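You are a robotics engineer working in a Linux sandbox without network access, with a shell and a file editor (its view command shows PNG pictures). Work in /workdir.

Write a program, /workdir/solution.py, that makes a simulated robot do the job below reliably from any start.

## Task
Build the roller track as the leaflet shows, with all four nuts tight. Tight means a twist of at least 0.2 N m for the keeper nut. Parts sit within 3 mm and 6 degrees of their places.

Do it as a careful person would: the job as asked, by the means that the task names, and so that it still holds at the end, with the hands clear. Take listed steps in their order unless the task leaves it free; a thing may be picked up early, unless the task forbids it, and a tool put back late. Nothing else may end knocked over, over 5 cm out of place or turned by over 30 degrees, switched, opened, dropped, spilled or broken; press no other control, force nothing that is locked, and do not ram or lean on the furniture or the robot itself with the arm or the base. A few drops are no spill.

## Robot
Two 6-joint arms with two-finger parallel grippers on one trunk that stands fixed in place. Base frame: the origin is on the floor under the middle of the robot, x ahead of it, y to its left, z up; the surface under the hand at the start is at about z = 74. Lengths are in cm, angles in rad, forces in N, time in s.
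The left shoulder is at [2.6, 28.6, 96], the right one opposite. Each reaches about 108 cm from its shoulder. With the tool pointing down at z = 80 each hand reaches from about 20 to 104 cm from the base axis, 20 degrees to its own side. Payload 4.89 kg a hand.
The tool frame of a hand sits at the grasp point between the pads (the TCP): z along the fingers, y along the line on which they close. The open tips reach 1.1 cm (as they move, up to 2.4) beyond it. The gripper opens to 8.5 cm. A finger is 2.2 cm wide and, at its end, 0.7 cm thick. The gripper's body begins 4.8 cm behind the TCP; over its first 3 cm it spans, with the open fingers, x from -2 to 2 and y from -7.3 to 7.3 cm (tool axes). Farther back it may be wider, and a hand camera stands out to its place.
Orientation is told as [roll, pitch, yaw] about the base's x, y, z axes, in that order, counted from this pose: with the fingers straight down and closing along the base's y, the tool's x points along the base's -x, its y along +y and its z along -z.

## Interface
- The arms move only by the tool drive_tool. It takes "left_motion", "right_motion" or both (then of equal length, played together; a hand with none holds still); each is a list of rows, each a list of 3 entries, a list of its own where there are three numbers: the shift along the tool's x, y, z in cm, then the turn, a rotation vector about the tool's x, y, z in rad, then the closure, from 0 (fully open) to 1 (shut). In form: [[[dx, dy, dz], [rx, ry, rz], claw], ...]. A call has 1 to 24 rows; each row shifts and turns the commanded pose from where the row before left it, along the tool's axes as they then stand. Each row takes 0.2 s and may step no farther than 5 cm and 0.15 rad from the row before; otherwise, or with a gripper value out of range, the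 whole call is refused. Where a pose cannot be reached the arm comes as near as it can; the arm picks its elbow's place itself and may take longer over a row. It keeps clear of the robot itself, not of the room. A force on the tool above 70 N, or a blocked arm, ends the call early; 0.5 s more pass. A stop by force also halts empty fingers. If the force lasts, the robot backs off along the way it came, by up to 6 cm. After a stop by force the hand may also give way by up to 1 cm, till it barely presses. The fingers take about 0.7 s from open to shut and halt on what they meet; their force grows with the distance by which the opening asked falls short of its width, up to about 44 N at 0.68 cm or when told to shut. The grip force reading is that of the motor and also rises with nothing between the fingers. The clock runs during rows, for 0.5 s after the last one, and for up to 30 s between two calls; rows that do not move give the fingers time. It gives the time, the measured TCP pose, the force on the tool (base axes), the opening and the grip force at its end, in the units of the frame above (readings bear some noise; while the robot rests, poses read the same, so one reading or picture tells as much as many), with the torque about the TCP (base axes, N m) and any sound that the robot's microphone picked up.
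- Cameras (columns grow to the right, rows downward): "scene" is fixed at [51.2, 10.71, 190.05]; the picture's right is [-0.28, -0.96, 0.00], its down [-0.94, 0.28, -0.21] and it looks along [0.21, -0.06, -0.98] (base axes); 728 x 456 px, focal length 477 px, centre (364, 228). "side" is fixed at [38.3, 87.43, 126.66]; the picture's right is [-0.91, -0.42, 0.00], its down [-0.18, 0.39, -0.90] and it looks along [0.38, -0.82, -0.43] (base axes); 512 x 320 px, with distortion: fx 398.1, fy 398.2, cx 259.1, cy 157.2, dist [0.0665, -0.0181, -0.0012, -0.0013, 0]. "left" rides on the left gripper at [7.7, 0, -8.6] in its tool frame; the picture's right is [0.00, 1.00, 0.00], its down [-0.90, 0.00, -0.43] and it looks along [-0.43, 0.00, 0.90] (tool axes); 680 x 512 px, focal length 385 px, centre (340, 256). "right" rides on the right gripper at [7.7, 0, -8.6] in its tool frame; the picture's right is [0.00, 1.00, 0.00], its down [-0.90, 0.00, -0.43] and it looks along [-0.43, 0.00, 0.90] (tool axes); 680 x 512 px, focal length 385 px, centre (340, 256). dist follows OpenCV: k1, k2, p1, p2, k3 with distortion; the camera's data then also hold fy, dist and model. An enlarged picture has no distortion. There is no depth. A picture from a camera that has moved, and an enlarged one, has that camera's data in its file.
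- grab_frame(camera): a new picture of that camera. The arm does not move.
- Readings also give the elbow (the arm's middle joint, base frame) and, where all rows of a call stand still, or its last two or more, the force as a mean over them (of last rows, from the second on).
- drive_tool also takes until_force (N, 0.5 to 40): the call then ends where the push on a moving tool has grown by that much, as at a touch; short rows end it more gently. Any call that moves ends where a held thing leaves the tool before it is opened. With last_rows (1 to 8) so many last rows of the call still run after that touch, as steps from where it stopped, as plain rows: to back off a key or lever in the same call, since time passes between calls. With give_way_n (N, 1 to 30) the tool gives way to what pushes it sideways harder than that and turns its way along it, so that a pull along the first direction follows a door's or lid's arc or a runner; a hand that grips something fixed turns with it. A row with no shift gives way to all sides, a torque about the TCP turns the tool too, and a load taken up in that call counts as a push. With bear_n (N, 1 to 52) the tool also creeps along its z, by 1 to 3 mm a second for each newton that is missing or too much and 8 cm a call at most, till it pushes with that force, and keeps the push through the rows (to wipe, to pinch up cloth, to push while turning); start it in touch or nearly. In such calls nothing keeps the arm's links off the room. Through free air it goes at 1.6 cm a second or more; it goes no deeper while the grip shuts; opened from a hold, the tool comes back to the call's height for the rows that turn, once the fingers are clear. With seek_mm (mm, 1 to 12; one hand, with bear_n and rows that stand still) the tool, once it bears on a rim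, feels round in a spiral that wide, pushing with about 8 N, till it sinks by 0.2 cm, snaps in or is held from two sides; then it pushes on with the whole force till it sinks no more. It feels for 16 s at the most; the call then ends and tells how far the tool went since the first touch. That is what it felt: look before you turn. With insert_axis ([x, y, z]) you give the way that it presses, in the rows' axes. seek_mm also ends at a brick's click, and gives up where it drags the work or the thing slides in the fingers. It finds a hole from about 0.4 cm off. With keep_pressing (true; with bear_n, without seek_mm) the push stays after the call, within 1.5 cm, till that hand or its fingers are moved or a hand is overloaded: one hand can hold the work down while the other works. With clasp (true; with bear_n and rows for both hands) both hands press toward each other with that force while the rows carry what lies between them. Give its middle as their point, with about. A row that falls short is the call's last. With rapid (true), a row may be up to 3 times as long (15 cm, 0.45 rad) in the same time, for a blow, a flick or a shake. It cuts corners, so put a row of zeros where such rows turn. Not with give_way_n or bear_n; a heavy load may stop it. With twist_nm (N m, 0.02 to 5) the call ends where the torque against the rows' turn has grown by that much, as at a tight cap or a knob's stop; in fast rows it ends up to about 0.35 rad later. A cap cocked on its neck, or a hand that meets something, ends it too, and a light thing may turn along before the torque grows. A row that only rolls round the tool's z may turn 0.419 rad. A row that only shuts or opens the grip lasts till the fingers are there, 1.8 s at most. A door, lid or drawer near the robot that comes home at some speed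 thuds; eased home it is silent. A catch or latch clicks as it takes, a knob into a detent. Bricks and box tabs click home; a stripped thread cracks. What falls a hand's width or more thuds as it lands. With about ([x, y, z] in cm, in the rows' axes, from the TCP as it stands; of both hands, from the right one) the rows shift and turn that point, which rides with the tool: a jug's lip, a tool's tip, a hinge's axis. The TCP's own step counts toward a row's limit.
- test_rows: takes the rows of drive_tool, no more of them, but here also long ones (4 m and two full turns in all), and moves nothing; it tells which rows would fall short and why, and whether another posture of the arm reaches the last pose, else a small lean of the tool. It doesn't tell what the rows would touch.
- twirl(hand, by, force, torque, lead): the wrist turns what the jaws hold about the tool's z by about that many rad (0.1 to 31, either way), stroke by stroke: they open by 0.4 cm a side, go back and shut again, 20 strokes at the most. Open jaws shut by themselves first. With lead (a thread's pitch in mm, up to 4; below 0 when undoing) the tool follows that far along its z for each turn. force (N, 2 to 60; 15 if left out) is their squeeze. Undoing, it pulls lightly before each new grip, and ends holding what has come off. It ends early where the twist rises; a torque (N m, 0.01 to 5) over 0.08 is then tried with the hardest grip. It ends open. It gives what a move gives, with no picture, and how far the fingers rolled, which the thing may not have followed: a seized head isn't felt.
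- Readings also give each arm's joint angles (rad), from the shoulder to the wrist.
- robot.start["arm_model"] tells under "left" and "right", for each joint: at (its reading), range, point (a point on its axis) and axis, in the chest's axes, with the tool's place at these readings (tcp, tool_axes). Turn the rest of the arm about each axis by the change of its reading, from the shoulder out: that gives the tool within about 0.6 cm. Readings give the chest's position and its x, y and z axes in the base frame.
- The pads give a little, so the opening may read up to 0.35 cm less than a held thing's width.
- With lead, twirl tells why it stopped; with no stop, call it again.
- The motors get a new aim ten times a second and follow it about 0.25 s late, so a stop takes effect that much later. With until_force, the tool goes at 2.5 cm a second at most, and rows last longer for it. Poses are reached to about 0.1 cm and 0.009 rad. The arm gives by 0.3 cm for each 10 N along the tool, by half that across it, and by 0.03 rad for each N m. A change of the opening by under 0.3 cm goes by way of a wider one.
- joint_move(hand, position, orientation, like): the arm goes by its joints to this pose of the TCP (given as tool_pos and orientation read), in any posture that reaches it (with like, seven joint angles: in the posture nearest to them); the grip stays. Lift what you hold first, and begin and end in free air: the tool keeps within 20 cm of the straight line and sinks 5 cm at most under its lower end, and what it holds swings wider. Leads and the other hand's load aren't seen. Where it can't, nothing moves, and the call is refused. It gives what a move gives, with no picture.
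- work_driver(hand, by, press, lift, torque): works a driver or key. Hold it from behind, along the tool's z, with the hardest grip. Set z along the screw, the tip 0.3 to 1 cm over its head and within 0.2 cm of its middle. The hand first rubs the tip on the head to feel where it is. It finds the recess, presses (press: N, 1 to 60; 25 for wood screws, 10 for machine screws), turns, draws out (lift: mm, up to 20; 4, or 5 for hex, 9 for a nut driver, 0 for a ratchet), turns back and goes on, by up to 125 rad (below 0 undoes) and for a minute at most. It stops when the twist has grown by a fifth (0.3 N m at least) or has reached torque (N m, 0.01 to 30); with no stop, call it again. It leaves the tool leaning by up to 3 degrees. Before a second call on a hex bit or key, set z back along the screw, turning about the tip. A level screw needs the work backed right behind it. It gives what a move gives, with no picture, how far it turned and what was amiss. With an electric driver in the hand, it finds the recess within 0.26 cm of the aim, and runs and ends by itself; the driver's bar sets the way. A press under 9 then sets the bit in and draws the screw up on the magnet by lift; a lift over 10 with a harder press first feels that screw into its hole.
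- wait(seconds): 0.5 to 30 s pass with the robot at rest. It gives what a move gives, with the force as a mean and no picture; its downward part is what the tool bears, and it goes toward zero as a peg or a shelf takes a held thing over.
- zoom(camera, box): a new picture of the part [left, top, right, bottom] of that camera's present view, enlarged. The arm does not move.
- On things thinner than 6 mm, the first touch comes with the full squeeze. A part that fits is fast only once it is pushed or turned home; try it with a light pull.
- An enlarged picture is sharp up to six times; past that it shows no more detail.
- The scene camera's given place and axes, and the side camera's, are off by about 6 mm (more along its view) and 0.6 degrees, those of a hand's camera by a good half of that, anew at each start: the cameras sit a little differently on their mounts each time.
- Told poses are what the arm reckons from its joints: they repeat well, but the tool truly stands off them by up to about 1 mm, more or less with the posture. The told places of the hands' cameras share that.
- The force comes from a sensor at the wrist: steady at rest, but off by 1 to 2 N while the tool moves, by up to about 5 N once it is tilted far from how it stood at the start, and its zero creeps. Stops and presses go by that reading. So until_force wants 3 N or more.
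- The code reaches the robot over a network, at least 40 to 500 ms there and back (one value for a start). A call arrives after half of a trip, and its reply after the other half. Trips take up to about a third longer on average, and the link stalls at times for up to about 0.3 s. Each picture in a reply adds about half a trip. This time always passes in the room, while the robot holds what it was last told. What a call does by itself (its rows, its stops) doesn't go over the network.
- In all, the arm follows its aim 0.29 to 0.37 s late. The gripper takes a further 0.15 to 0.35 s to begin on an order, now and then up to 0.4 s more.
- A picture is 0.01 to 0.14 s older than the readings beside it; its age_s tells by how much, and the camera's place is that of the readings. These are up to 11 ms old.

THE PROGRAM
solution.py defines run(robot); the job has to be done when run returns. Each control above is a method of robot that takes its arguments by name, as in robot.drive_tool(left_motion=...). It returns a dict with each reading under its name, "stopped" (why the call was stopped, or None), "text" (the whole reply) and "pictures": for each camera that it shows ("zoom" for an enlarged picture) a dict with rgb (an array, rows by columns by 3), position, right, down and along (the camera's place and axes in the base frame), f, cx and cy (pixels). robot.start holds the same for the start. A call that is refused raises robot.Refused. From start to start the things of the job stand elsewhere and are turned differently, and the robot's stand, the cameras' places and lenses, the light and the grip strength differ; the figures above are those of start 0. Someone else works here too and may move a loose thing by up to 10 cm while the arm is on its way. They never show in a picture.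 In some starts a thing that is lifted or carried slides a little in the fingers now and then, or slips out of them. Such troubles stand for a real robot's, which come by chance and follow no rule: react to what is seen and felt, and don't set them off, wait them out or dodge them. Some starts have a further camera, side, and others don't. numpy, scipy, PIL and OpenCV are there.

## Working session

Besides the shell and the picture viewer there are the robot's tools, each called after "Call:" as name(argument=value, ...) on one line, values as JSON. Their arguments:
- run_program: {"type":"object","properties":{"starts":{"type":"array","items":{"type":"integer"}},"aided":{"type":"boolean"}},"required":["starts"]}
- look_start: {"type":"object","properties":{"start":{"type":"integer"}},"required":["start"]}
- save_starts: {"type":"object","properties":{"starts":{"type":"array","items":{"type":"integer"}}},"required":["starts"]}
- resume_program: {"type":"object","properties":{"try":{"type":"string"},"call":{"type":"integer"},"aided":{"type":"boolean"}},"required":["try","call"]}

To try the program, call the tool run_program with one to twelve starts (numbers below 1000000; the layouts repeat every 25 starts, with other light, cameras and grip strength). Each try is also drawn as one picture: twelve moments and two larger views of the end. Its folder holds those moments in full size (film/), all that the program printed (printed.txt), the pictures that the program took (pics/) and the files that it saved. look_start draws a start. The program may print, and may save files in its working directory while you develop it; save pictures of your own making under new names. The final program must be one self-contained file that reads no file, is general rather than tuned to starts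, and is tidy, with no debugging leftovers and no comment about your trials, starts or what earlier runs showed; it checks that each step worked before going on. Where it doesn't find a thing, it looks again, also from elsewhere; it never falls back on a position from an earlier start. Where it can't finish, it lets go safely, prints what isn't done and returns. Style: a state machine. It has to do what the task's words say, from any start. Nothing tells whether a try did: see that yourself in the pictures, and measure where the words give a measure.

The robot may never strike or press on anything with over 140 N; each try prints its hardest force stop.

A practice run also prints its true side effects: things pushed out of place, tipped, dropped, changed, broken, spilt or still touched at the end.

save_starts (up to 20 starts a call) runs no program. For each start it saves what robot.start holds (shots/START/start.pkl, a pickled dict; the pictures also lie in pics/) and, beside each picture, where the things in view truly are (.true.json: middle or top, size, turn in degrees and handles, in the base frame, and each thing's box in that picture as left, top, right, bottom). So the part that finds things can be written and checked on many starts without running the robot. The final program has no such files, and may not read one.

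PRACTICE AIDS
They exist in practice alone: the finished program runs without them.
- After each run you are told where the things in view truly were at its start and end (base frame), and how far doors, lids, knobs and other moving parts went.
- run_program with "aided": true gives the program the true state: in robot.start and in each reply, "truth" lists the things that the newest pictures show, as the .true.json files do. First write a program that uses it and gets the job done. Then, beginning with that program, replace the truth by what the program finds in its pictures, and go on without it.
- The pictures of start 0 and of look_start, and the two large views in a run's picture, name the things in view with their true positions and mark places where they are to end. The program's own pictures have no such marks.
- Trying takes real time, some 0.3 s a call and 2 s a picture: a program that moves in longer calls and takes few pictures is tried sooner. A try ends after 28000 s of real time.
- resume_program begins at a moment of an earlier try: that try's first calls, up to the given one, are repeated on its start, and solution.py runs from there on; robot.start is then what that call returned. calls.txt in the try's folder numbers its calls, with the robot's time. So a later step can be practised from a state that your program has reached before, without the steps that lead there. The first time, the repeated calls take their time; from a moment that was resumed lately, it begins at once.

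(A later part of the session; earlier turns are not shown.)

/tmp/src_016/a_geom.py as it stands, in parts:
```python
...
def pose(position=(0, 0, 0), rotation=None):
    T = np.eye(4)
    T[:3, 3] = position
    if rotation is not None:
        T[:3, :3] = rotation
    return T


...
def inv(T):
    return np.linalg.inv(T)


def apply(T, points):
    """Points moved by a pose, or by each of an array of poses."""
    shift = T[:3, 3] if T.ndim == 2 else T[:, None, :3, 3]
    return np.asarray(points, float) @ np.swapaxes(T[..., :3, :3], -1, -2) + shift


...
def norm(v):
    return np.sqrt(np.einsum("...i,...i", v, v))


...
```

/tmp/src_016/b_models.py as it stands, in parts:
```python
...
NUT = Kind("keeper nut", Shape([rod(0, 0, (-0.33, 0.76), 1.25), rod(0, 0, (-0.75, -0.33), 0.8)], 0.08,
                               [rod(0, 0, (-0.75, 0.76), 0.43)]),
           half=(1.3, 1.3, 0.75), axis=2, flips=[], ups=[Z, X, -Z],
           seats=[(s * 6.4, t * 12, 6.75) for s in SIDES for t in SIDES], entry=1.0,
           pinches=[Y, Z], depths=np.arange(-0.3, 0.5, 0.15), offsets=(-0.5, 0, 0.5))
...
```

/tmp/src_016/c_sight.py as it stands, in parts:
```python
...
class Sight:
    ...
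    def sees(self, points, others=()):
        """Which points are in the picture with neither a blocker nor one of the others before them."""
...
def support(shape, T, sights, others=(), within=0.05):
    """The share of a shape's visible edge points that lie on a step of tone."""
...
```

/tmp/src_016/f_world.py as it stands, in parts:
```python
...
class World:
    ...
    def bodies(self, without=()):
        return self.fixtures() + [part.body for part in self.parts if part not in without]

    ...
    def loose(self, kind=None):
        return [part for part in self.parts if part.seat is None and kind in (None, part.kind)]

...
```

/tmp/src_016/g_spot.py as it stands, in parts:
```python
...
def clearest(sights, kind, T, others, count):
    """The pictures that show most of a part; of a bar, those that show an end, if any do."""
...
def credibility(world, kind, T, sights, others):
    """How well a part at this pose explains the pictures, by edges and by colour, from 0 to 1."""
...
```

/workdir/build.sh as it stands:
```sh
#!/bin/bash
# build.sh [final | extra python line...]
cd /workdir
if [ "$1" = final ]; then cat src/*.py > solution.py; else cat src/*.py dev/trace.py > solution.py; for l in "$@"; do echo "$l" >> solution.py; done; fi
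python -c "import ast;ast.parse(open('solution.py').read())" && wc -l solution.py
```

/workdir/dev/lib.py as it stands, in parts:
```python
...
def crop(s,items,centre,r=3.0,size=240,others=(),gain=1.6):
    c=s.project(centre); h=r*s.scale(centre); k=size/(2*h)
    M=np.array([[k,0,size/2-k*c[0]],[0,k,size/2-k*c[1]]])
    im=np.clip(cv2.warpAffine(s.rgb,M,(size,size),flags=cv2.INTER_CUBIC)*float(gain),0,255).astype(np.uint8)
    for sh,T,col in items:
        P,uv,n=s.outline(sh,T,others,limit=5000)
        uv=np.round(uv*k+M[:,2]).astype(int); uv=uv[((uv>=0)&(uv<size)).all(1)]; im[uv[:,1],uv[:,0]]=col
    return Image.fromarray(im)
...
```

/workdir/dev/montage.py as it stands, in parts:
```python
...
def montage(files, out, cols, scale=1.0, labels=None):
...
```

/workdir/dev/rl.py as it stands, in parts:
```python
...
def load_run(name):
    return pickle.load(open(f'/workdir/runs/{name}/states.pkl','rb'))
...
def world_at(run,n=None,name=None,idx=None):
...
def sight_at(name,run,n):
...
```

```bash
cd /workdir; cat dev/x2.py; cat dev/rl.py; cat dev/mk.py; cat dev/ts.py; cat dev/tr.sh; ls runs/016_start131 runs/016_start131/film; ls runs/016_start131/pics | wc -l
```

```text
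_carry=Job.carry
_drops=collections.Counter(); _rng=[]
_P={BLOCK:(0.25,2),ROLLER:(0.3,1),BAR:(0.6,4),NUT:(0.5,3),GUIDE:(0.6,2),STOP:(0.6,2)}
def carry(self):
    if not _rng: _rng.append(np.random.default_rng(int(abs(self.readings['right_tool_pos'][0]+self.world.plate[0,3])*1e4)))
    rng=_rng[0]; move=self.move; kind=move.part.kind; arm=move.arm
    if rng.random()<_P[kind][0] and _drops[kind]<_P[kind][1]:
        poses=route(self.world,arm,self.target@self.hold,apply(inv(self.hold),kind.skin[:150]))
        if poses and len(poses)>6:
            for o in self.arms:
                if o is not arm: self.park(o)
            k=int(rng.integers(3,len(poses)+1)); _drops[kind]+=1
            if k>18: arm.drive(poses[:k-10]); poses=poses[k-10:]; k=10
            poses=(poses+[poses[-1]]*4)[:k+3]; rows=[]
            for i,T in enumerate(poses):
                step,arm.aim=inv(arm.aim)@T,T
                rows.append([step[:3,3].tolist(),rotvec(step).tolist(),1.0 if i<k-1 else 1-(move.width+1.5)/8.5])
            arm.take_in(self.robot.drive_tool(**{arm.side+'_motion':rows}),False)
            arm.set_fingers(0); log('    DROP',kind.name,_f(apply(inv(self.world.plate),arm.tool[:3,3]),0))
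            return self.slipped()
    return _carry(self)
Job.carry=carry
from lib import *
def load_run(name):
    return pickle.load(open(f'/workdir/runs/{name}/states.pkl','rb'))
class J: pass
def world_at(run,n=None,name=None,idx=None):
    if idx is None:
        idx=[i for i,(k,nm,d) in enumerate(run['states']) if (n is None or k==n) and (name is None or nm==name)][-1]
    d=run['states'][idx][2]
    w=World(); w.plate,w.leaflet=d['plate'],d['leaflet']
    for nm,T,seat,f in d['parts']:
        p=Part(KIND[nm],T); p.seat=seat; p.failures=f; w.parts.append(p)
    r=dict(run['start']); arms=[Arm(None,r,'right'),Arm(None,r,'left')]
    for a,v in zip(arms,d['arms']): _,a.mount,a.tint,a.home,a.keep_off,a.claw=v
    return w,arms,d
def sight_at(name,run,n):
    e=[l for l in run['looks'] if l[0]==n][0]
    _,side,tool,mount,tint,op,f,c=e
    files=sorted((f for f in glob.glob(f'/workdir/runs/{name}/pics/*.png') if not os.path.basename(f).startswith('000') and ('left' in f or 'right' in f)),key=lambda f:int(os.path.basename(f).split('_')[0]))
    fn=files[[l[0] for l in run['looks']].index(n)+len(files)-len(run['looks'])]; assert side in fn
    a=FakeArm(side); a.tool=tool; a.mount=mount; a.tint=tint
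    s=Sight(dict(rgb=np.array(Image.open(fn).convert('RGB')),f=f,cx=c[0]+.5,cy=c[1]+.5),tool@mount,[(hand_shape(round(op,1)),tool)],a); s.n=n
    return s
"""Collects the first three views of each search after a mishap with a small part, with the truth where known."""
from sv import *
from cmp import things
cases=[]
for f in sorted(glob.glob('/workdir/runs/0[12][0-9]_*/states.pkl')):
    name=f.split('/')[-2]; run=load_run(name); S=run['states']; bars=None; seen=[]
    for i,(n,nm,d) in enumerate(S[:-1]):
        if nm!='search' or d['counts'][1] is None or not d['move'] or d['move'][1]=='keeper bar': continue
        kn=d['move'][1]; hint=d['counts'][1]
        ns=[l[0] for l in run['looks'] if n<l[0]<=S[i+1][0]][:3]
        tr={tuple(np.round(t['centre'])):t for m in ns for t in things(run,m) if t['name']==kn}
        parts=[p for p in d['parts'] if not (p[0]==kn and p[2] is None and norm(p[1][:3,3]-hint)<0.1)]
        tr=[t for t in tr.values() if t['centre'][2]>70 and all(norm(p[1][:3,3]-t['centre'])>0.7 for p in parts if p[0]==kn)]
        key=tuple(np.round(tr[0]['centre'],1)) if tr else tuple(np.round(hint))
        if (name>'015' and not tr) or seen.count(key)>=2: continue
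        seen.append(key)
        if name.startswith('015'):
            if bars is None:
                _,w,_,ss=survey_of(name); w.parts=[p for p in w.parts if p.kind is not BAR]; bars=[('keeper bar',p.pose,None,0) for p in spot(w,BAR,ss,2)]
            parts=[p for p in parts if p[0]!='keeper bar']+bars
        cases.append(dict(name=name,idx=i,ns=ns,kind=kn,hint=hint,truth=tr,parts=parts))
pickle.dump(cases,open('cases.pkl','wb')); print(len(cases))
from rl import *
def each(sel=None):
    runs={}
    for k,c in enumerate(pickle.load(open('cases.pkl','rb'))):
        if sel and k not in sel: continue
        if c['name'] not in runs: runs={c['name']:load_run(c['name'])}
        run=runs[c['name']]; w,arms,d=world_at(run,idx=c['idx']); w.parts=[]
        for nm,T,seat,f in c['parts']:
            p=Part(KIND[nm],T); p.seat=seat; w.parts.append(p)
        yield k,c,w,KIND[c['kind']],[sight_at(c['name'],run,n) for n in c['ns']],arms
if __name__=='__main__':
    sel=[int(a) for a in sys.argv[2:]]; ims=[];lab=[]; lim=float(sys.argv[1])
    for k,c,w,kind,ss,arms in each(sel):
        t0=time.time(); found=spot(w,kind,ss,1,around(w,c['hint'],25)); t=c['truth'][0] if c['truth'] else None
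        T=found[0].pose if found else None; m=credibility(w,kind,T,clearest(ss,kind,T,w.bodies(),3),w.bodies()) if found else 0
        err=norm(T[:3,3]+0.08*Z-t['centre']) if found and t else -1
        tilt=math.degrees(math.acos(np.clip(T[2,2 if kind.axis is None else kind.axis],-1,1))) if found else -1
        if m<lim or err>0.25 or sel:
            print(k,c['name'][:3]+c['name'][9:],kind.name.split()[1][:4],f'm{m:.2f} err{err:.1f} tilt{tilt:.0f}',t and (t['tilt'],np.round(np.array(t['foot_top_z'])-74,1).tolist()),f'{time.time()-t0:.0f}s',flush=True)
            cen=np.array(t['centre']) if t else T[:3,3] if found else None
            if cen is not None:
                for s in clearest(ss,kind,pose(cen),w.bodies(),2): ims.append(crop(s,[(kind.shape,T,(255,0,0))] if found else [],cen,r=1.6+kind.half.max(),size=200,others=w.bodies(),gain=1.2)); lab.append(f'{k} {m:.2f}')
    if ims: montage(ims[:48],'m1.png',8,1,lab)
#!/bin/bash
# tr.sh run from to
sed -n "$2,$3p" /workdir/runs/$1/trace.txt | grep -v 'grab_frame' | sed -e 's/the commanded pose.*//; s/drive_tool //; s/stopped in row/STOP/; s/the force on the tool changed by as much as was asked/force/; s/ (right hand)//; s/ (left hand)//; s/ M \[[^]]*\]//; s/{.until_force.: 5.0}/UF/; s/ {} / /; s/rows /r/; s/claw /c/' | cut -c1-${4:-170}
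runs/016_start131:
calls.txt
film
film.png
pics
printed.txt
solution.py
states.pkl
trace.txt

runs/016_start131/film:
00_0s.png
01_44s.png
02_115s.png
03_168s.png
04_232s.png
05_322s.png
06_399s.png
07_552s.png
08_881s.png
09_1137s.png
10_1342s.png
11_1502s.png
324
```

```bash
cd /workdir; for s in 131 139 140; do echo == $s; grep -v "^$" runs/016_start$s/printed.txt | tail -12; done; cat dev/trace.py
```

```text
== 131
Not done: 1 of the keeper nuts not in place.
Not done: 2 of the guide rollers not in place.
Not done: 1 of the length stops not in place.
 | slips 4
clock 1501.9 calls 494 placed 14
== 139
Not done: 1 of the keeper nuts not in place.
Not done: 2 of the guide rollers not in place.
Not done: 1 of the length stops not in place.
 | slips 10
clock 1830.9 calls 650 placed 14
== 140
Not done: 1 of the keeper nuts not in place.
Not done: 2 of the guide rollers not in place.
Not done: 1 of the length stops not in place.
1522 keeper nut: not where it was; 1624 keeper nut: not where it was; 2515 keeper nut: not where it was | slips 8
clock 2539.1 calls 832 placed 14


# ---- development wrapper ----
import pickle, time, os, traceback
_LOG = open('trace.txt', 'w')
def _f(v, n=2): return np.round(np.asarray(v, float), n).tolist()
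def log(*a):
    print(*a, file=_LOG); _LOG.flush()
class _Spy:
    def __init__(s, robot): s.r = robot; s.n = 0; s.start = robot.start; s.Refused = robot.Refused
    def __getattr__(s, name):
        fn = getattr(s.r, name)
        def call(**k):
            s.n += 1
            r = fn(**k)
            _replies.append((name, k, {a: (b if a != 'pictures' else {c: {x: y for x, y in p.items() if x != 'rgb'} for c, p in b.items()}) for a, b in r.items() if a not in ('text', 'truth')}))
            if name in ('grab_frame', 'zoom'):
                _truths[s.n] = r.get('truth')
                log(f'  #{s.n} {name} {k}'); return r
            side = k.get('hand') or ('left' if 'left_motion' in k else 'right')
            rows = k.get(side + '_motion', [])
            o = {a: (b if a != 'insert_axis' and a != 'about' else _f(b)) for a, b in k.items() if 'motion' not in a}
            extra = {a: b for a, b in r.items() if not a.startswith(('left', 'right', 'chest')) and a not in ('clock', 'stopped', 'text', 'pictures', 'truth')}
            log(f"  #{s.n} {name} {side[0]} rows {len(rows)} claw {round(rows[-1][2], 2) if rows else ''} {o} t={r.get('clock')} pos {r.get(side + '_tool_pos')} F {r.get(side + '_ft_force')} M {r.get(side + '_torque')} op {r.get(side + '_opening')} {r['stopped'] or ''} {extra or ''}")
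            return r
        return call
_looks = []; _truths = {}; _replies = []
_look = Arm.look
def _look2(self):
    s = _look(self)
    _looks.append((self.robot.n, self.side, s.tool, self.mount, self.tint, self.opening, s.f, s.centre)); s.n = self.robot.n
    return s
Arm.look = _look2
_held = fit_held
def fit_held(kind, hold, sight, others):
    m, T = _held(kind, hold, sight, others)
    E = sight.tool @ inv(hold); R = sight.tool[:3, :3]
    log('    held', kind.name, round(m, 2), 'shift', _f(R.T @ (T[:3, 3] - E[:3, 3]), 3), 'turn', _f(R.T @ rotvec(T @ inv(E)), 3))
    _events.append(('held', sight.n, kind.name, T, E))
    tr = _truths.get(sight.n) or []
    tr = tr.get('things', []) if isinstance(tr, dict) else tr
    tr = [t for t in tr if t['name'] == kind.name and norm(np.array(t['centre']) - T[:3, 3]) < 3]
    if tr: log('    truth-fit', _f(R.T @ (np.array(tr[0]['centre']) - T[:3, 3])), 'truth-expected', _f(R.T @ (np.array(tr[0]['centre']) - E[:3, 3])), 'tilt', tr[0]['tilt'])
    return m, T
_events = []
_rec = recognise
def recognise(world, part, sights):
    b = part.pose; ok = _rec(world, part, sights); o = world.bodies([part])
    log('    recognise', part.kind.name, ok, _f(part.place), 'moved', _f(part.kind.apart(b, part.pose), 3), 'merit', round(credibility(world, part.kind, part.pose, clearest(sights, part.kind, part.pose, o, 3), o), 2))
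    _events.append(('rec', sights[0].n, part.kind.name, part.pose, b))
    return ok
_exs = examine_seat
def examine_seat(world, kind, seat, sights, without=()):
    m, T = _exs(world, kind, seat, sights, without)
    log('    seat', kind.name, seat, round(m, 2), _f(apply(inv(world.seat_pose(kind, seat)), T[:3, 3])))
    return m, T
_home = Arm.home_in
def _home2(self, T, *a):
    e0 = T[:3, 3] - self.tool[:3, 3]; r = _home(self, T, *a)
    log('    home_in', _f(e0, 3), '->', _f(T[:3, 3] - self.tool[:3, 3], 3), _f(rotvec(T @ inv(self.tool)), 4)); return r
Arm.home_in = _home2
_ins = Job.insert
def insert(self):
    r = _ins(self); log(f'    inserted, left {self.height_left():.2f}'); return r
Job.insert = insert
def _note(self, text):
    log(f"* {self.readings['clock']:.0f} {text}")
    if ':' in text: _issues.append(f"{self.readings['clock']:.0f} {text}")
_issues = []
Job.note = _note
def _dump(job):
    w = job.world
    return dict(plate=w.plate, leaflet=w.leaflet, parts=[(p.kind.name, p.pose, p.seat, 0) for p in w.parts], studs=[p.stud for p in w.parts], target=job.target, counts=(job.inspected, job.hint, job.tries), shifts=[p.shifts for p in w.parts], arms=[(a.side, a.mount, a.tint, a.home, a.keep_off, a.claw) for a in job.arms], hold=job.hold,
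                move=job.move and (job.move.arm.side, job.move.part.kind.name, job.move.part.pose, *job.move[3:]), goal=getattr(job, 'goal', None))
def _restore(job, d):
    K = {k.name: k for k in KINDS}; w = job.world
    w.plate, w.leaflet = d['plate'], d['leaflet']
    for name, T, seat, failures in d['parts']:
        p = Part(K[name], T); p.seat = seat; p.failures = failures; w.parts.append(p)
    for a, v in zip(job.arms, d['arms']): _, a.mount, a.tint, a.home, a.keep_off, a.claw = v
    job.hold, job.goal, job.target = d['hold'], d['goal'], d['target']; job.inspected, job.hint, job.tries = d['counts']
    for p, v in zip(w.parts, d['studs']): p.stud = v
    if d['move']:
        side, name, T, *rest = d['move']
        part = next((p for p in w.parts if p.kind.name == name and np.allclose(p.pose, T)), None) or Part(K[name], T)
        job.move = Move(0, next(a for a in job.arms if a.side == side), part, *rest[:5])
RESUME = None
STOP_AT = None
def run(robot):
    spy = _Spy(robot); states = []
    if RESUME:
        past = pickle.load(open(f'/workdir/runs/{RESUME[0]}/states.pkl', 'rb'))
        name, d = [(name, d) for n, name, d in past['states'] if n == RESUME[1]][0]
        spy.start = {**past['start'], **{k: v for k, v in robot.start.items() if k != 'pictures'}}; spy.n = RESUME[1]
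    job = Job(spy); state = job.locate
    if RESUME:
        _restore(job, d); state = getattr(job, name)
    try:
        while state:
            m = job.move
            log(f'[{spy.n}] {state.__name__}' + (f' {m.part.kind.name} {_f(m.part.place, 1)} -> {m.seat} {m.arm.side} cost {m.cost:.1f} w {m.width} room {m.room} tilt {math.degrees(math.acos(min(1, -m.pick[2, 2]))):.0f}/{math.degrees(math.acos(min(1, -m.goal[2, 2]))):.0f} hold {_f(job.hold[:3, 3])}' if state.__name__ == 'approach' else ''))
            states.append((spy.n, state.__name__, _dump(job)))
            if STOP_AT and STOP_AT(job, state.__name__): break
            state = state()
    except Exception:
        log(traceback.format_exc()); print(traceback.format_exc()[-600:])
    pickle.dump(dict(states=states, replies=_replies, looks=_looks, truths=_truths, events=_events, start={k: v for k, v in spy.start.items()}), open('states.pkl', 'wb'))
    print('; '.join(i for i in _issues if 'slipped' not in i)[:330], '| slips', sum('slipped' in i for i in _issues))
    print('clock', job.readings['clock'], 'calls', spy.n, 'placed', sum(p.seat is not None for p in job.world.parts))
    import resource; log('MB', resource.getrusage(resource.RUSAGE_SELF).ru_maxrss // 1000, 'cpu', time.process_time())
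```

```bash
cd /workdir; ./build.sh final; python3 -c "
from PIL import Image
ims=[Image.open(f) for f in __import__('glob').glob('runs/016_start131/film/11_*.png')]
print([i.size for i in ims])
print(Image.open('runs/016_start131/film.png').size)
"; cat dev/lib.py dev/cmp.py | head -80
```

```text
2206 solution.py
[(640, 400)]
(1280, 1000)
import sys,pickle,glob,time,json,os
for f in sorted(glob.glob('/workdir/src/*.py')): exec(compile(open(f).read(),f,'exec'))
from PIL import Image
from montage import montage
np.set_printoptions(precision=3,suppress=True,linewidth=200)
def draw(s,items,gain=1.2,scale=1,others=()):
    im=np.clip(s.rgb*float(gain),0,255).astype(np.uint8)
    if scale!=1: im=cv2.resize(im,None,fx=scale,fy=scale,interpolation=cv2.INTER_CUBIC)
    for sh,T,col in items:
        P,uv,n=s.outline(sh,T,others,limit=5000)
        uv=np.round((uv+0.5)*scale-0.5).astype(int); im[uv[:,1],uv[:,0]]=col
    return Image.fromarray(im)
def shot(s): return pickle.load(open(f'/workdir/shots/{s}/start.pkl','rb'))
def told(p): return pose(p['position'],np.array([p['right'],p['down'],p['along']]).T)
class FakeArm:
    def __init__(s,side): s.side=side; s.mount=MOUNT; s.tool=None
def load_survey(n):
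    st,plate,leaf,log,truth=pickle.load(open(f'/workdir/runs/006_start{n}/survey.pkl','rb'))
    arms={s:FakeArm(s) for s in ('left','right')}
    sights=[]
    for side,tool,op,pic,tr,target in log:
        a=arms[side]; a.tool=tool
        sights.append(Sight(pic,tool@a.mount,[(hand_shape(round(op,1)),tool)],a))
        sights[-1].told=told(pic)
    return st,plate,leaf,arms,sights,truth
SURV=[1,2,3,4,5,6,7,9,10,11,12,13]
KIND={k.name:k for k in KINDS}
def load_cal(n):
    st,plate,leaf,arms,sights,truth=load_survey(n)
    P,m,cams=pickle.load(open('/workdir/dev/calib.pkl','rb'))[n]
    for s,c in zip(sights,cams): s.camera=c
    for k in arms:
        arms[k].mount=m[k]; arms[k].tint=np.median([table_tint(s) for s in sights if s.arm is arms[k]],0)
    w=World(); w.plate=P; w.leaflet=leaf
    return st,w,sights,truth
def true_pose(t):
    k=KIND[t['name']]; yaw=math.radians(t['yaw'])
    yaw+=np.pi/2
    return k,pose(t['centre'],rot(yaw*Z))
def silhouette(s,shape,T):
    m=np.zeros(s.rgb.shape[:2],np.uint8)
    for h in shape.hulls:
        P=apply(T,h)
        if ((P-s.eye)@s.camera[:3,2]).min()<1: continue
        cv2.fillConvexPoly(m,cv2.convexHull(np.round(s.project(P)).astype(np.int32)),1)
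    return m
def crop(s,items,centre,r=3.0,size=240,others=(),gain=1.6):
    c=s.project(centre); h=r*s.scale(centre); k=size/(2*h)
    M=np.array([[k,0,size/2-k*c[0]],[0,k,size/2-k*c[1]]])
    im=np.clip(cv2.warpAffine(s.rgb,M,(size,size),flags=cv2.INTER_CUBIC)*float(gain),0,255).astype(np.uint8)
    for sh,T,col in items:
        P,uv,n=s.outline(sh,T,others,limit=5000)
        uv=np.round(uv*k+M[:,2]).astype(int); uv=uv[((uv>=0)&(uv<size)).all(1)]; im[uv[:,1],uv[:,0]]=col
    return Image.fromarray(im)
def true_world(n):
    st,w,sights,truth=load_cal(n)
    r=dict(st); arms=[Arm(None,r,'right'),Arm(None,r,'left')]
    choose_homes(w,arms)
    f=f'/workdir/dev/parts{n}.pkl'
    if not os.path.exists(f):
        for kind in (BAR,STOP,ROLLER,BLOCK,GUIDE,NUT): w.parts+=spot(w,kind,sights,len(kind.seats))
        pickle.dump([(p.kind.name,p.pose) for p in w.parts],open(f,'wb'))
    w.parts=[Part(KIND[k],T) for k,T in pickle.load(open(f,'rb'))]
    return w,arms
def tiltdeg(T): return round(math.degrees(math.acos(min(1,-T[2,2]))))
def dry_run(w,arms,verbose=True):
    out=[]
    for kind in KINDS:
        n=0
        while w.free_seats(kind):
            t0=time.time(); n+=1
            m=plan(w,arms,kind) if w.loose(kind) and n<14 else None
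            if m is None: out.append(f'NO PLAN {kind.name} {w.free_seats(kind)} {[p.place.round() for p in w.loose(kind)]}'); break
            G=inv(m.part.pose)@m.pick
            out.append(f"{m.part.kind.name.split()[0][:2]}{m.part.kind.name.split()[1][:2]}>{m.seat}{m.arm.side[0]} c{m.cost:.1f} w{m.width} t{tiltdeg(m.pick)}/{tiltdeg(m.goal)} r{m.room} {time.time()-t0:.0f}s")
            m.part.pose=m.goal@inv(G); m.part.seat=m.seat
    return out
"""cmp.py run kindIndex from to: estimates of loose parts against the truth at each state."""
from rl import *
def things(run,n):
```

```bash
cd /workdir; for s in 131 139 140; do echo == $s; grep -n "DROP\|^\* \|recognise keeper nut\|approach keeper nut" runs/016_start$s/trace.txt | awk '/nut/{f=1} f' | cut -c1-150 | head -30; done
```

```text
== 131
254:    recognise keeper nut True [70.44, -49.42, 74.65] moved [0.055, 0.0] merit 0.94
255:    recognise keeper nut True [81.87, -42.55, 74.63] moved [0.051, 0.0] merit 0.92
256:    recognise keeper nut True [67.52, -37.26, 74.68] moved [0.051, 0.0] merit 0.93
257:    recognise keeper nut True [63.14, -26.62, 74.71] moved [0.082, 0.0] merit 0.94
294:* 308 bearing block in place
340:* 345 track roller in place
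355:    DROP track roller [2.0, 33.0, 9.0]
356:* 365 track roller: it slipped out of the fingers
417:* 421 track roller in place
448:* 447 track roller in place
492:* 485 keeper bar in place
524:* 508 keeper bar in place
534:[272] approach keeper nut [63.1, -26.6, 74.7] -> 3 left cost 3.6 w 2.6 room 3 tilt 3/2 hold [-0.06, 0.06, 2.09]
539:    recognise keeper nut True [63.21, -26.67, 74.66] moved [0.105, 0.0] merit 0.94
547:    DROP keeper nut [-8.0, 17.0, 12.0]
548:* 539 keeper nut: it slipped out of the fingers
573:[293] approach keeper nut [67.5, -37.3, 74.7] -> 1 right cost 2.4 w 2.6 room 3 tilt 0/0 hold [0.0, 0.0, 1.94]
577:    recognise keeper nut True [67.55, -37.33, 74.66] moved [0.078, 0.0] merit 0.91
608:* 768 keeper nut in place
610:[312] approach keeper nut [81.9, -42.5, 74.6] -> 2 right cost 2.3 w 2.6 room 3 tilt 0/0 hold [0.0, -0.0, 1.94]
613:    recognise keeper nut True [81.91, -42.6, 74.65] moved [0.073, 0.0] merit 0.95
622:    DROP keeper nut [6.0, -12.0, 11.0]
623:* 787 keeper nut: it slipped out of the fingers
636:    recognise keeper nut False [84.14, -1.96, 79.25] moved [0.158, 0.109] merit 0.31
664:    recognise keeper nut True [70.41, -49.43, 74.63] moved [0.041, 0.0] merit 0.96
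666:    recognise keeper nut True [91.3, -17.02, 81.5] moved [0.221, 0.001] merit 0.92
679:[355] approach keeper nut [91.3, -17.0, 81.5] -> 2 right cost 2.1 w 2.6 room 3 tilt 0/0 hold [-0.0, 0.0, 1.94]
683:    recognise keeper nut True [91.26, -17.02, 81.51] moved [0.045, 0.0] merit 0.94
697:* 1063 keeper nut in place
699:[365] approach keeper nut [66.5, -15.0, 74.7] -> 3 left cost 3.5 w 2.6 room 3 tilt 3/2 hold [-0.08, 0.05, 2.09]
== 139
152:    recognise keeper nut True [71.48, -19.79, 74.67] moved [0.023, 0.0] merit 0.95
169:    DROP bearing block [-6.0, 7.0, 11.0]
170:* 195 bearing block: it slipped out of the fingers
183:    recognise keeper nut True [71.48, -19.79, 74.67] moved [0.013, 0.0] merit 0.96
222:* 257 bearing block in place
235:* 272 bearing block: it slipped out of the fingers
247:    recognise keeper nut True [71.48, -19.72, 74.67] moved [0.079, 0.0] merit 0.96
248:    recognise keeper nut True [98.7, -30.55, 74.67] moved [0.06, 0.0] merit 0.95
249:    recognise keeper nut True [101.59, -39.59, 74.67] moved [0.028, 0.0] merit 0.96
250:    recognise keeper nut True [106.87, -31.88, 74.65] moved [0.03, 0.0] merit 0.95
286:* 314 bearing block in place
311:* 340 bearing block set down on the table
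324:* 353 bearing block: it slipped out of the fingers
337:    recognise keeper nut True [71.49, -19.78, 74.65] moved [0.064, 0.0] merit 0.92
338:    recognise keeper nut True [98.71, -30.52, 74.66] moved [0.036, 0.0] merit 0.94
339:    recognise keeper nut True [101.54, -39.54, 74.67] moved [0.073, 0.0] merit 0.96
372:* 392 bearing block in place
397:* 416 bearing block set down on the table
428:* 439 bearing block in place
456:    DROP track roller [-2.0, -5.0, 11.0]
457:* 465 track roller: it slipped out of the fingers
471:    recognise keeper nut True [71.47, -19.8, 74.68] moved [0.041, 0.0] merit 0.93
472:    recognise keeper nut True [101.55, -39.59, 74.67] moved [0.053, 0.0] merit 0.97
473:    recognise keeper nut True [106.83, -31.85, 74.67] moved [0.058, 0.0] merit 0.96
519:* 526 track roller in place
552:* 550 track roller in place
586:* 580 track roller in place
611:    DROP keeper bar [-13.0, -7.0, 12.0]
612:* 616 keeper bar: it slipped out of the fingers
625:    recognise keeper nut True [71.47, -19.78, 74.66] moved [0.024, 0.0] merit 0.9
== 140
224:    recognise keeper nut True [97.63, -4.72, 74.69] moved [0.028, 0.0] merit 0.9
225:    recognise keeper nut True [61.49, -7.97, 74.69] moved [0.12, 0.0] merit 0.95
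265:* 309 bearing block in place
296:* 329 bearing block in place
310:    DROP bearing block [-7.0, 8.0, 11.0]
311:* 350 bearing block: it slipped out of the fingers
326:    recognise keeper nut True [97.65, -4.7, 74.68] moved [0.034, 0.0] merit 0.92
327:    recognise keeper nut True [61.5, -7.96, 74.69] moved [0.013, 0.0] merit 0.93
361:* 397 bearing block in place
391:    DROP track roller [-0.0, -3.0, 10.0]
392:* 426 track roller: it slipped out of the fingers
406:    recognise keeper nut True [97.55, -4.71, 74.7] moved [0.107, 0.0] merit 0.96
407:    recognise keeper nut True [61.31, -8.12, 74.68] moved [0.249, 0.0] merit 0.91
439:    recognise keeper nut True [70.22, -26.79, 74.69] moved [0.066, 0.0] merit 0.93
440:    recognise keeper nut True [97.64, -4.72, 74.69] moved [0.097, 0.0] merit 0.96
441:    recognise keeper nut True [61.45, -8.13, 74.68] moved [0.141, 0.0] merit 0.94
442:    recognise keeper nut True [63.87, -21.32, 74.69] moved [0.073, 0.0] merit 0.93
489:* 535 track roller in place
502:* 550 track roller: it slipped out of the fingers
516:    recognise keeper nut True [97.59, -4.68, 74.67] moved [0.077, 0.0] merit 0.95
517:    recognise keeper nut True [61.4, -8.07, 74.69] moved [0.08, 0.0] merit 0.95
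532:[270] approach keeper nut [97.6, -4.7, 74.7] -> None right cost 4.7 w 2.6 room 3 tilt 23/22 hold [-0.83, -0.22, 2.07]
536:    recognise keeper nut True [97.69, -4.7, 74.69] moved [0.105, 0.0] merit 0.96
544:    DROP keeper nut [-16.0, -18.0, 9.0]
545:* 595 keeper nut: it slipped out of the fingers
558:    recognise keeper nut True [70.26, -26.77, 74.67] moved [0.053, 0.0] merit 0.91
559:    recognise keeper nut True [61.48, -8.08, 74.69] moved [0.084, 0.0] merit 0.91
560:    recognise keeper nut True [63.91, -21.28, 74.66] moved [0.066, 0.0] merit 0.93
605:* 648 track roller in place
639:* 677 track roller in place
```

```bash
cd /workdir; python3 -c "
from PIL import Image
import glob
fs=[glob.glob(f'runs/016_start{s}/film/11_*.png')[0] for s in (131,139,140)]
W=Image.new('RGB',(1280,800))
for i,f in enumerate(fs): W.paste(Image.open(f),(640*(i%2),400*(i//2)))
W.save('dev/m1.png')
"; for s in 131 139 140; do echo == $s; grep -n "DROP keeper nut\|^\* .*nut\|approach keeper nut" runs/016_start$s/trace.txt | cut -c1-120 | head -16; done; cat dev/cmp.py
```

```text
== 131
534:[272] approach keeper nut [63.1, -26.6, 74.7] -> 3 left cost 3.6 w 2.6 room 3 tilt 3/2 hold [-0.06, 0.06, 2.09]
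547:    DROP keeper nut [-8.0, 17.0, 12.0]
548:* 539 keeper nut: it slipped out of the fingers
573:[293] approach keeper nut [67.5, -37.3, 74.7] -> 1 right cost 2.4 w 2.6 room 3 tilt 0/0 hold [0.0, 0.0, 1.94]
608:* 768 keeper nut in place
610:[312] approach keeper nut [81.9, -42.5, 74.6] -> 2 right cost 2.3 w 2.6 room 3 tilt 0/0 hold [0.0, -0.0, 1.94]
622:    DROP keeper nut [6.0, -12.0, 11.0]
623:* 787 keeper nut: it slipped out of the fingers
679:[355] approach keeper nut [91.3, -17.0, 81.5] -> 2 right cost 2.1 w 2.6 room 3 tilt 0/0 hold [-0.0, 0.0, 1.94]
697:* 1063 keeper nut in place
699:[365] approach keeper nut [66.5, -15.0, 74.7] -> 3 left cost 3.5 w 2.6 room 3 tilt 3/2 hold [-0.08, 0.05, 2.09]
711:    DROP keeper nut [4.0, 17.0, 12.0]
712:* 1086 keeper nut: it slipped out of the fingers
728:[381] approach keeper nut [70.4, -49.4, 74.6] -> 0 right cost 2.3 w 2.6 room 3 tilt 0/0 hold [0.0, 0.0, 1.94]
762:* 1311 keeper nut in place
== 139
783:[392] approach keeper nut [69.0, -19.7, 74.7] -> 3 left cost 4.5 w 2.6 room 3 tilt 8/8 hold [-0.24, 0.14, 2.07]
817:* 969 keeper nut in place
819:[412] approach keeper nut [98.7, -30.5, 74.7] -> 1 right cost 3.6 w 2.6 room 3 tilt 5/5 hold [-0.17, 0.0, 1.93]
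853:* 1170 keeper nut in place
855:[430] approach keeper nut [101.6, -39.6, 74.7] -> None right cost 5.8 w 2.6 room 3 tilt 15/15 hold [-0.54, 0.0, 2.02
868:* 1186 keeper nut: it slipped out of the fingers
886:[447] approach keeper nut [106.9, -31.9, 74.7] -> None right cost 7.3 w 2.6 room 3 tilt 23/23 hold [-0.86, 0.0, 2.07
908:* 1227 keeper nut set down on the table
910:[459] approach keeper nut [70.0, -13.0, 74.7] -> 2 right cost 2.2 w 2.6 room 3 tilt 0/0 hold [-0.0, 0.0, 1.94]
945:* 1412 keeper nut in place
947:[478] approach keeper nut [97.6, -37.9, 74.7] -> None right cost 4.2 w 2.6 room 1 tilt 0/0 hold [0.0, 0.0, -1.94]
958:    DROP keeper nut [-18.0, -9.0, 7.0]
959:* 1432 keeper nut: it slipped out of the fingers
1000:[514] approach keeper nut [89.1, -5.7, 80.9] -> None right cost 8.2 w 2.6 room 3 tilt 52/38 hold [0.0, -1.39, -1.45
1073:[571] approach keeper nut [89.0, -13.4, 79.9] -> None right cost 4.5 w 0.0 room 0 tilt 0/0 hold [0.0, -0.0, 3.18]
== 140
532:[270] approach keeper nut [97.6, -4.7, 74.7] -> None right cost 4.7 w 2.6 room 3 tilt 23/22 hold [-0.83, -0.22, 2.07
544:    DROP keeper nut [-16.0, -18.0, 9.0]
545:* 595 keeper nut: it slipped out of the fingers
725:[363] approach keeper nut [70.2, -16.2, 74.7] -> 3 left cost 2.8 w 2.6 room 3 tilt 0/0 hold [0.0, 0.0, 1.94]
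759:* 936 keeper nut in place
761:[381] approach keeper nut [70.3, -26.8, 74.7] -> 2 right cost 2.5 w 2.6 room 3 tilt 0/0 hold [0.0, 0.0, 1.94]
775:    DROP keeper nut [0.0, -20.0, 9.0]
776:* 958 keeper nut: it slipped out of the fingers
800:[403] approach keeper nut [87.9, -29.6, 74.7] -> 2 right cost 2.5 w 2.6 room 3 tilt 0/0 hold [0.0, 0.0, 1.94]
811:    DROP keeper nut [6.0, -12.0, 11.0]
812:* 995 keeper nut: it slipped out of the fingers
833:[422] approach keeper nut [63.9, -21.3, 74.7] -> 2 right cost 2.5 w 2.6 room 3 tilt 0/0 hold [0.0, -0.0, 1.94]
864:* 1207 keeper nut in place
866:[439] approach keeper nut [61.5, -8.2, 74.7] -> 1 left cost 2.4 w 2.6 room 3 tilt 0/0 hold [-0.0, 0.0, 1.94]
899:* 1402 keeper nut in place
901:[456] approach keeper nut [94.5, -11.7, 74.7] -> None right cost 4.0 w 0.0 room 0 tilt 7/7 hold [0.28, 0.1, 3.23]
"""cmp.py run kindIndex from to: estimates of loose parts against the truth at each state."""
from rl import *
def things(run,n):
    tr=run['truths'].get(n) or []
    return tr.get('things',[]) if isinstance(tr,dict) else tr
if __name__=='__main__':
    name=sys.argv[1]; kind=KINDS[int(sys.argv[2])]; a,b=int(sys.argv[3]),int(sys.argv[4])
    run=load_run(name); last=None
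    for i,(n,nm,d) in enumerate(run['states']):
        if not a<=n<=b or nm not in ('choose','grip','drag','search'): continue
        P=inv(d['plate'])
        est=[(apply(P,T[:3,3]).round(1).tolist(),(T[2,:3]).round(1).tolist()) for k,T,seat,f in d['parts'] if k==kind.name and seat is None]
        tr={}
        for m in sorted(run['truths']):
            if m<=n and m>n-25:
                for t in things(run,m):
                    if t['name']==kind.name: tr[tuple(np.round(t['centre'],0))]=t
        seats=[(d['plate']@S)[:3,3] for S in kind.seats]
        tr=[(apply(P,t['centre']).round(1).tolist(),t['tilt'],t['yaw']) for t in tr.values() if min(norm(np.array(t['centre'])-s) for s in seats)>0.3]
        line=f'{nm} est {est}'+(f'\n      true {tr}' if tr!=last else ''); last=tr
        print(n,line.replace(', ',','))
```

View /workdir/dev/m1.png

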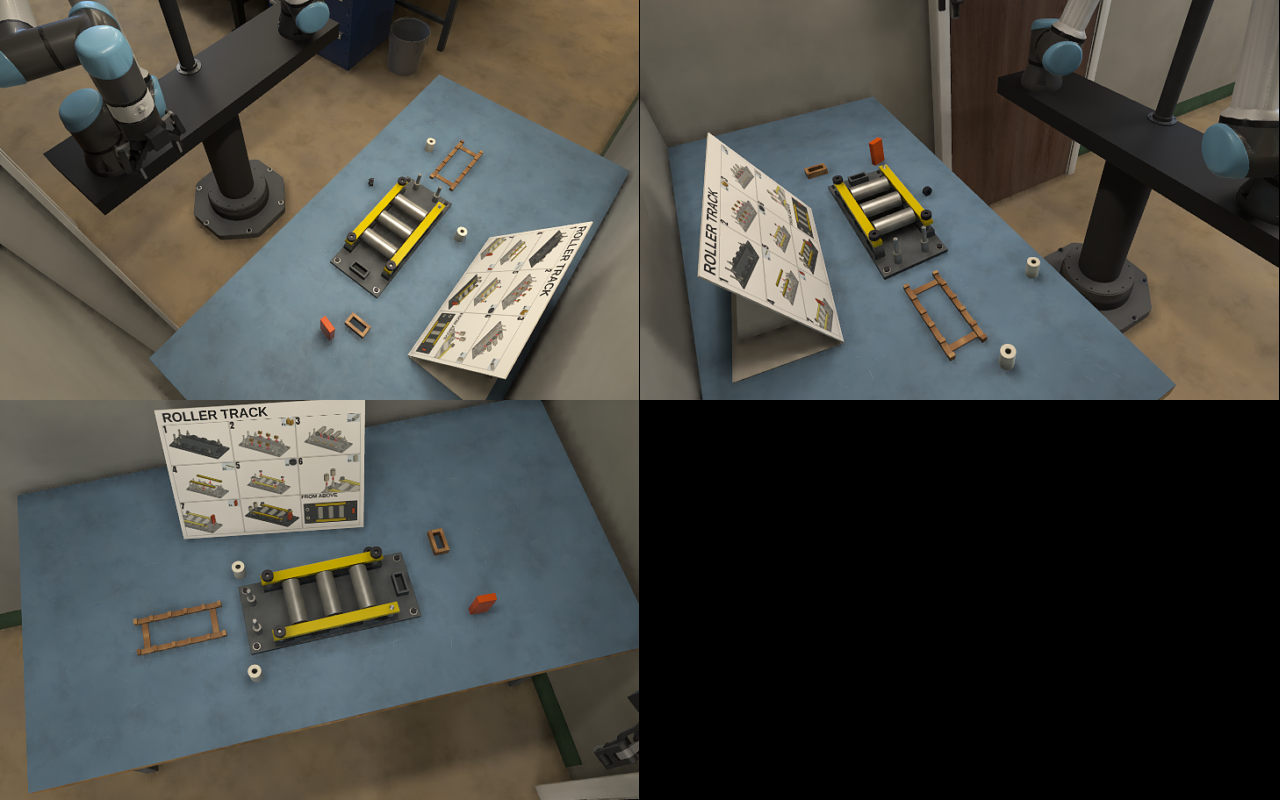

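```bash
cd /workdir; dev/tr.sh 016_start131 706 728 130; echo ....; dev/tr.sh 016_start139 955 1003 130 | grep -v "#"; echo ....; dev/tr.sh 016_start140 812 833 130 | grep -v "#"; dev/tr.sh 016_start140 899 990 130 | grep -v "#"
```

```text
    home_in [-0.034, 0.058, 0.006] -> [-0.034, 0.058, 0.006] [-0.001, 0.0022, -0.0049]
  #370 l r1 c1.0 t=1081.4 pos [66.47, -15.11, 76.76] F [-0.1, -1.1, 0.2] op 2.59  
[370] carry
  #371 l r13 c0.52 t=1085.0 pos [89.11, 12.03, 86.19] F [0.0, -1.3, -0.2] op 4.08  
  #372 l r1 c1.0 t=1086.5 pos [89.1, 12.02, 86.18] F [0.3, -1.5, -0.7] op 0.0  
    DROP keeper nut [4.0, 17.0, 12.0]
* 1086 keeper nut: it slipped out of the fingers
  #373 l r1 c0.62 t=1088.1 pos [89.09, 12.02, 86.18] F [0.4, -1.3, -0.7] op 3.2  
  #374 l r3 c0.62 t=1089.4 pos [89.12, 12.01, 88.68] F [0.2, -0.9, -1.3] op 3.2  
  #375 l r2 c0.62 t=1090.6 pos [89.12, 12.02, 88.68] F [0.0, -1.1, -1.7] op 3.2  
[375] search
  #376 l r18 c0.0 t=1095.1 pos [88.84, 9.92, 95.32] F [0.1, -1.9, -0.5] op 8.51  
  #378 l r12 c0.0 t=1098.5 pos [83.88, 11.73, 94.74] F [0.6, -1.4, -0.7] op 8.51  
  #380 l r14 c0.0 t=1102.3 pos [88.87, 14.04, 95.38] F [-0.5, -1.8, -1.1] op 8.51  
    recognise guide roller True [100.05, 5.74, 75.93] moved [0.06, 0.0] merit 0.95
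    seat keeper nut 3 0.2 [0.02, -0.01, -0.01]
[381] choose
[381] inspect
[381] choose
[381] approach keeper nut [70.4, -49.4, 74.6] -> 0 right cost 2.3 w 2.6 room 3 tilt 0/0 hold [0.0, 0.0, 1.94]
....
[482] carry
    DROP keeper nut [-18.0, -9.0, 7.0]
* 1432 keeper nut: it slipped out of the fingers
[487] search
    recognise length stop True [75.88, -33.95, 77.66] moved [0.053, 0.01] merit 0.99
    seat keeper nut 0 0.15 [-0.03, 0.01, -0.01]
    recognise length stop True [75.95, -34.03, 77.68] moved [0.098, 0.011] merit 0.95
    recognise guide roller True [64.78, 24.43, 75.95] moved [0.041, 0.0] merit 0.91
    recognise guide roller True [82.06, 38.23, 75.89] moved [0.043, 0.0] merit 0.92
    seat keeper nut 0 0.16 [-0.0, -0.05, 0.0]
[514] choose
[514] inspect
[514] choose
[514] approach keeper nut [89.1, -5.7, 80.9] -> None right cost 8.2 w 2.6 room 3 tilt 52/38 hold [0.0, -1.39, -1.45]
....
* 995 keeper nut: it slipped out of the fingers
[412] search
    seat keeper nut 0 0.11 [-0.0, 0.05, 0.01]
    seat keeper nut 2 0.11 [-0.06, 0.02, -0.0]
[418] choose
[418] inspect
    seat keeper bar 0 0.86 [0.02, 0.02, 0.01]
[422] choose
[422] approach keeper nut [63.9, -21.3, 74.7] -> 2 right cost 2.5 w 2.6 room 3 tilt 0/0 hold [0.0, -0.0, 1.94]
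* 1402 keeper nut in place
[456] choose
[456] approach keeper nut [94.5, -11.7, 74.7] -> None right cost 4.0 w 0.0 room 0 tilt 7/7 hold [0.28, 0.1, 3.23]
    recognise keeper nut True [85.79, -16.44, 77.62] moved [10.336, 0.0] merit 0.5
[459] search
    recognise length stop True [75.68, -31.69, 77.68] moved [0.044, 0.003] merit 0.93
    recognise keeper nut True [94.49, -11.71, 74.67] moved [10.334, 0.0] merit 0.88
[465] choose
[465] approach keeper nut [94.5, -11.7, 74.7] -> None right cost 4.0 w 0.0 room 0 tilt 7/7 hold [0.28, 0.1, 3.23]
    recognise keeper nut True [86.62, -16.61, 78.37] moved [9.979, 1.571] merit 0.55
[467] search
    recognise length stop True [75.69, -31.67, 77.67] moved [0.02, 0.001] merit 0.96
    recognise keeper nut True [94.5, -11.69, 74.68] moved [9.996, 1.571] merit 0.94
[473] choose
[473] approach keeper nut [94.5, -11.7, 74.7] -> None right cost 4.0 w 0.0 room 0 tilt 7/7 hold [0.28, 0.1, 3.23]
    recognise keeper nut True [85.83, -16.27, 77.05] moved [10.085, 0.0] merit 0.52
[475] search
    recognise length stop True [75.7, -31.71, 77.68] moved [0.042, 0.003] merit 0.91
    recognise keeper nut True [94.51, -11.69, 74.67] moved [10.093, 0.0] merit 0.9
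[481] choose
[481] approach keeper nut [94.5, -11.7, 74.7] -> None right cost 4.0 w 0.0 room 0 tilt 7/7 hold [0.28, 0.1, 3.23]
    recognise keeper nut True [86.64, -16.67, 78.19] moved [9.957, 1.571] merit 0.54
[483] search
    recognise length stop True [75.67, -31.73, 77.68] moved [0.038, 0.003] merit 0.92
    recognise keeper nut True [94.52, -11.69, 74.67] moved [9.964, 1.571] merit 0.91
[489] choose
[489] approach keeper nut [94.5, -11.7, 74.7] -> None right cost 4.0 w 0.0 room 0 tilt 7/7 hold [0.28, 0.1, 3.23]
    recognise keeper nut False [94.52, -11.69, 74.69] moved [0.022, 0.0] merit 0.0
* 1522 keeper nut: not where it was
[493] search
    seat keeper nut 0 0.06 [-0.0, 0.04, 0.01]
[499] choose
[499] inspect
[499] choose
[499] approach keeper nut [94.6, -11.7, 74.7] -> 0 right cost 5.1 w 2.6 room 1 tilt 5/5 hold [-0.2, 0.0, 2.23]
    recognise keeper nut True [85.78, -16.12, 78.44] moved [10.536, 1.571] merit 0.63
[501] search
    recognise length stop True [75.71, -31.68, 77.68] moved [0.069, 0.001] merit 0.92
    recognise keeper nut True [94.49, -11.71, 74.68] moved [10.465, 1.571] merit 0.9
[507] choose
[507] approach keeper nut [94.5, -11.7, 74.7] -> None right cost 4.0 w 0.0 room 0 tilt 7/7 hold [0.28, 0.1, 3.23]
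```

```bash
cd /workdir/dev; cat > ph.py <<'EOF'
"""ph.py: replays the nut searches that gave false finds."""
from rl import *
ims=[];lab=[]
for name,n0,n1 in (('016_start131',375,381),('016_start139',487,514),('016_start140',456,459)):
    run=load_run(name); S=run['states']
    i=[i for i,(n,nm,d) in enumerate(S) if n==n0][-1]
    w,arms,d=world_at(run,idx=i); w2,_,d2=world_at(run,idx=i+1)
    ss=[sight_at(name,run,l[0]) for l in run['looks'] if n0<l[0]<=n1]
    P=inv(w.plate)
    print(name,len(ss),[(apply(P,p.place).round(1),p.pose[2,:3].round(2)) for p in w2.loose(NUT)])
    for p in w2.loose(NUT):
        if norm(apply(P,p.place)[:2])<20:
            o=w2.bodies([p])
            vs=clearest(ss,NUT,p.pose,o,3)
            print('  merit',credibility(w2,NUT,p.pose,vs,o),[round(support(NUT.shape,p.pose,[s],o,0.07),2) for s in vs],[round(s.sees(apply(p.pose,NUT.skin[:60]),o).mean(),2) for s in vs])
            for s in vs: ims.append(crop(s,[(NUT.shape,p.pose,(255,0,0))],p.place,r=4,size=260,others=o,gain=1.5)); lab.append(f'{name[-3:]} {s.n}')
    if name.endswith('139'):
        c=apply(w.plate,(-10,0,1))
        for s in clearest(ss,NUT,pose(c),w.bodies(),3): ims.append(crop(s,[],c,r=6,size=260,gain=1.5)); lab.append(f'real {s.n}')
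montage(ims,'m1.png',5,1,lab)
EOF
OPENBLAS_NUM_THREADS=1 timeout 300 python3 ph.py
```

```text
016_start131 3 [(array([-14.4, -44.5,   0.7]), array([-0., -0.,  1.])), (array([-3.1,  9. ,  2. ]), array([ 0.32, -0.75,  0.58]))]
  merit 0.6790638249521413 [0.76, 0.61] [np.float64(0.7), np.float64(0.82)]
016_start139 13 [(array([4.1, 4.3, 7. ]), array([-0., -0., -1.]))]
  merit 0.2517602475291023 [0.56, 0.3, 0.38] [np.float64(1.0), np.float64(0.97), np.float64(1.0)]
016_start140 1 [(array([  0.8, -16.4,   3.7]), array([0., 0., 1.]))]
  merit 0.49612488306086994 [0.5] [np.float64(0.6)]
```

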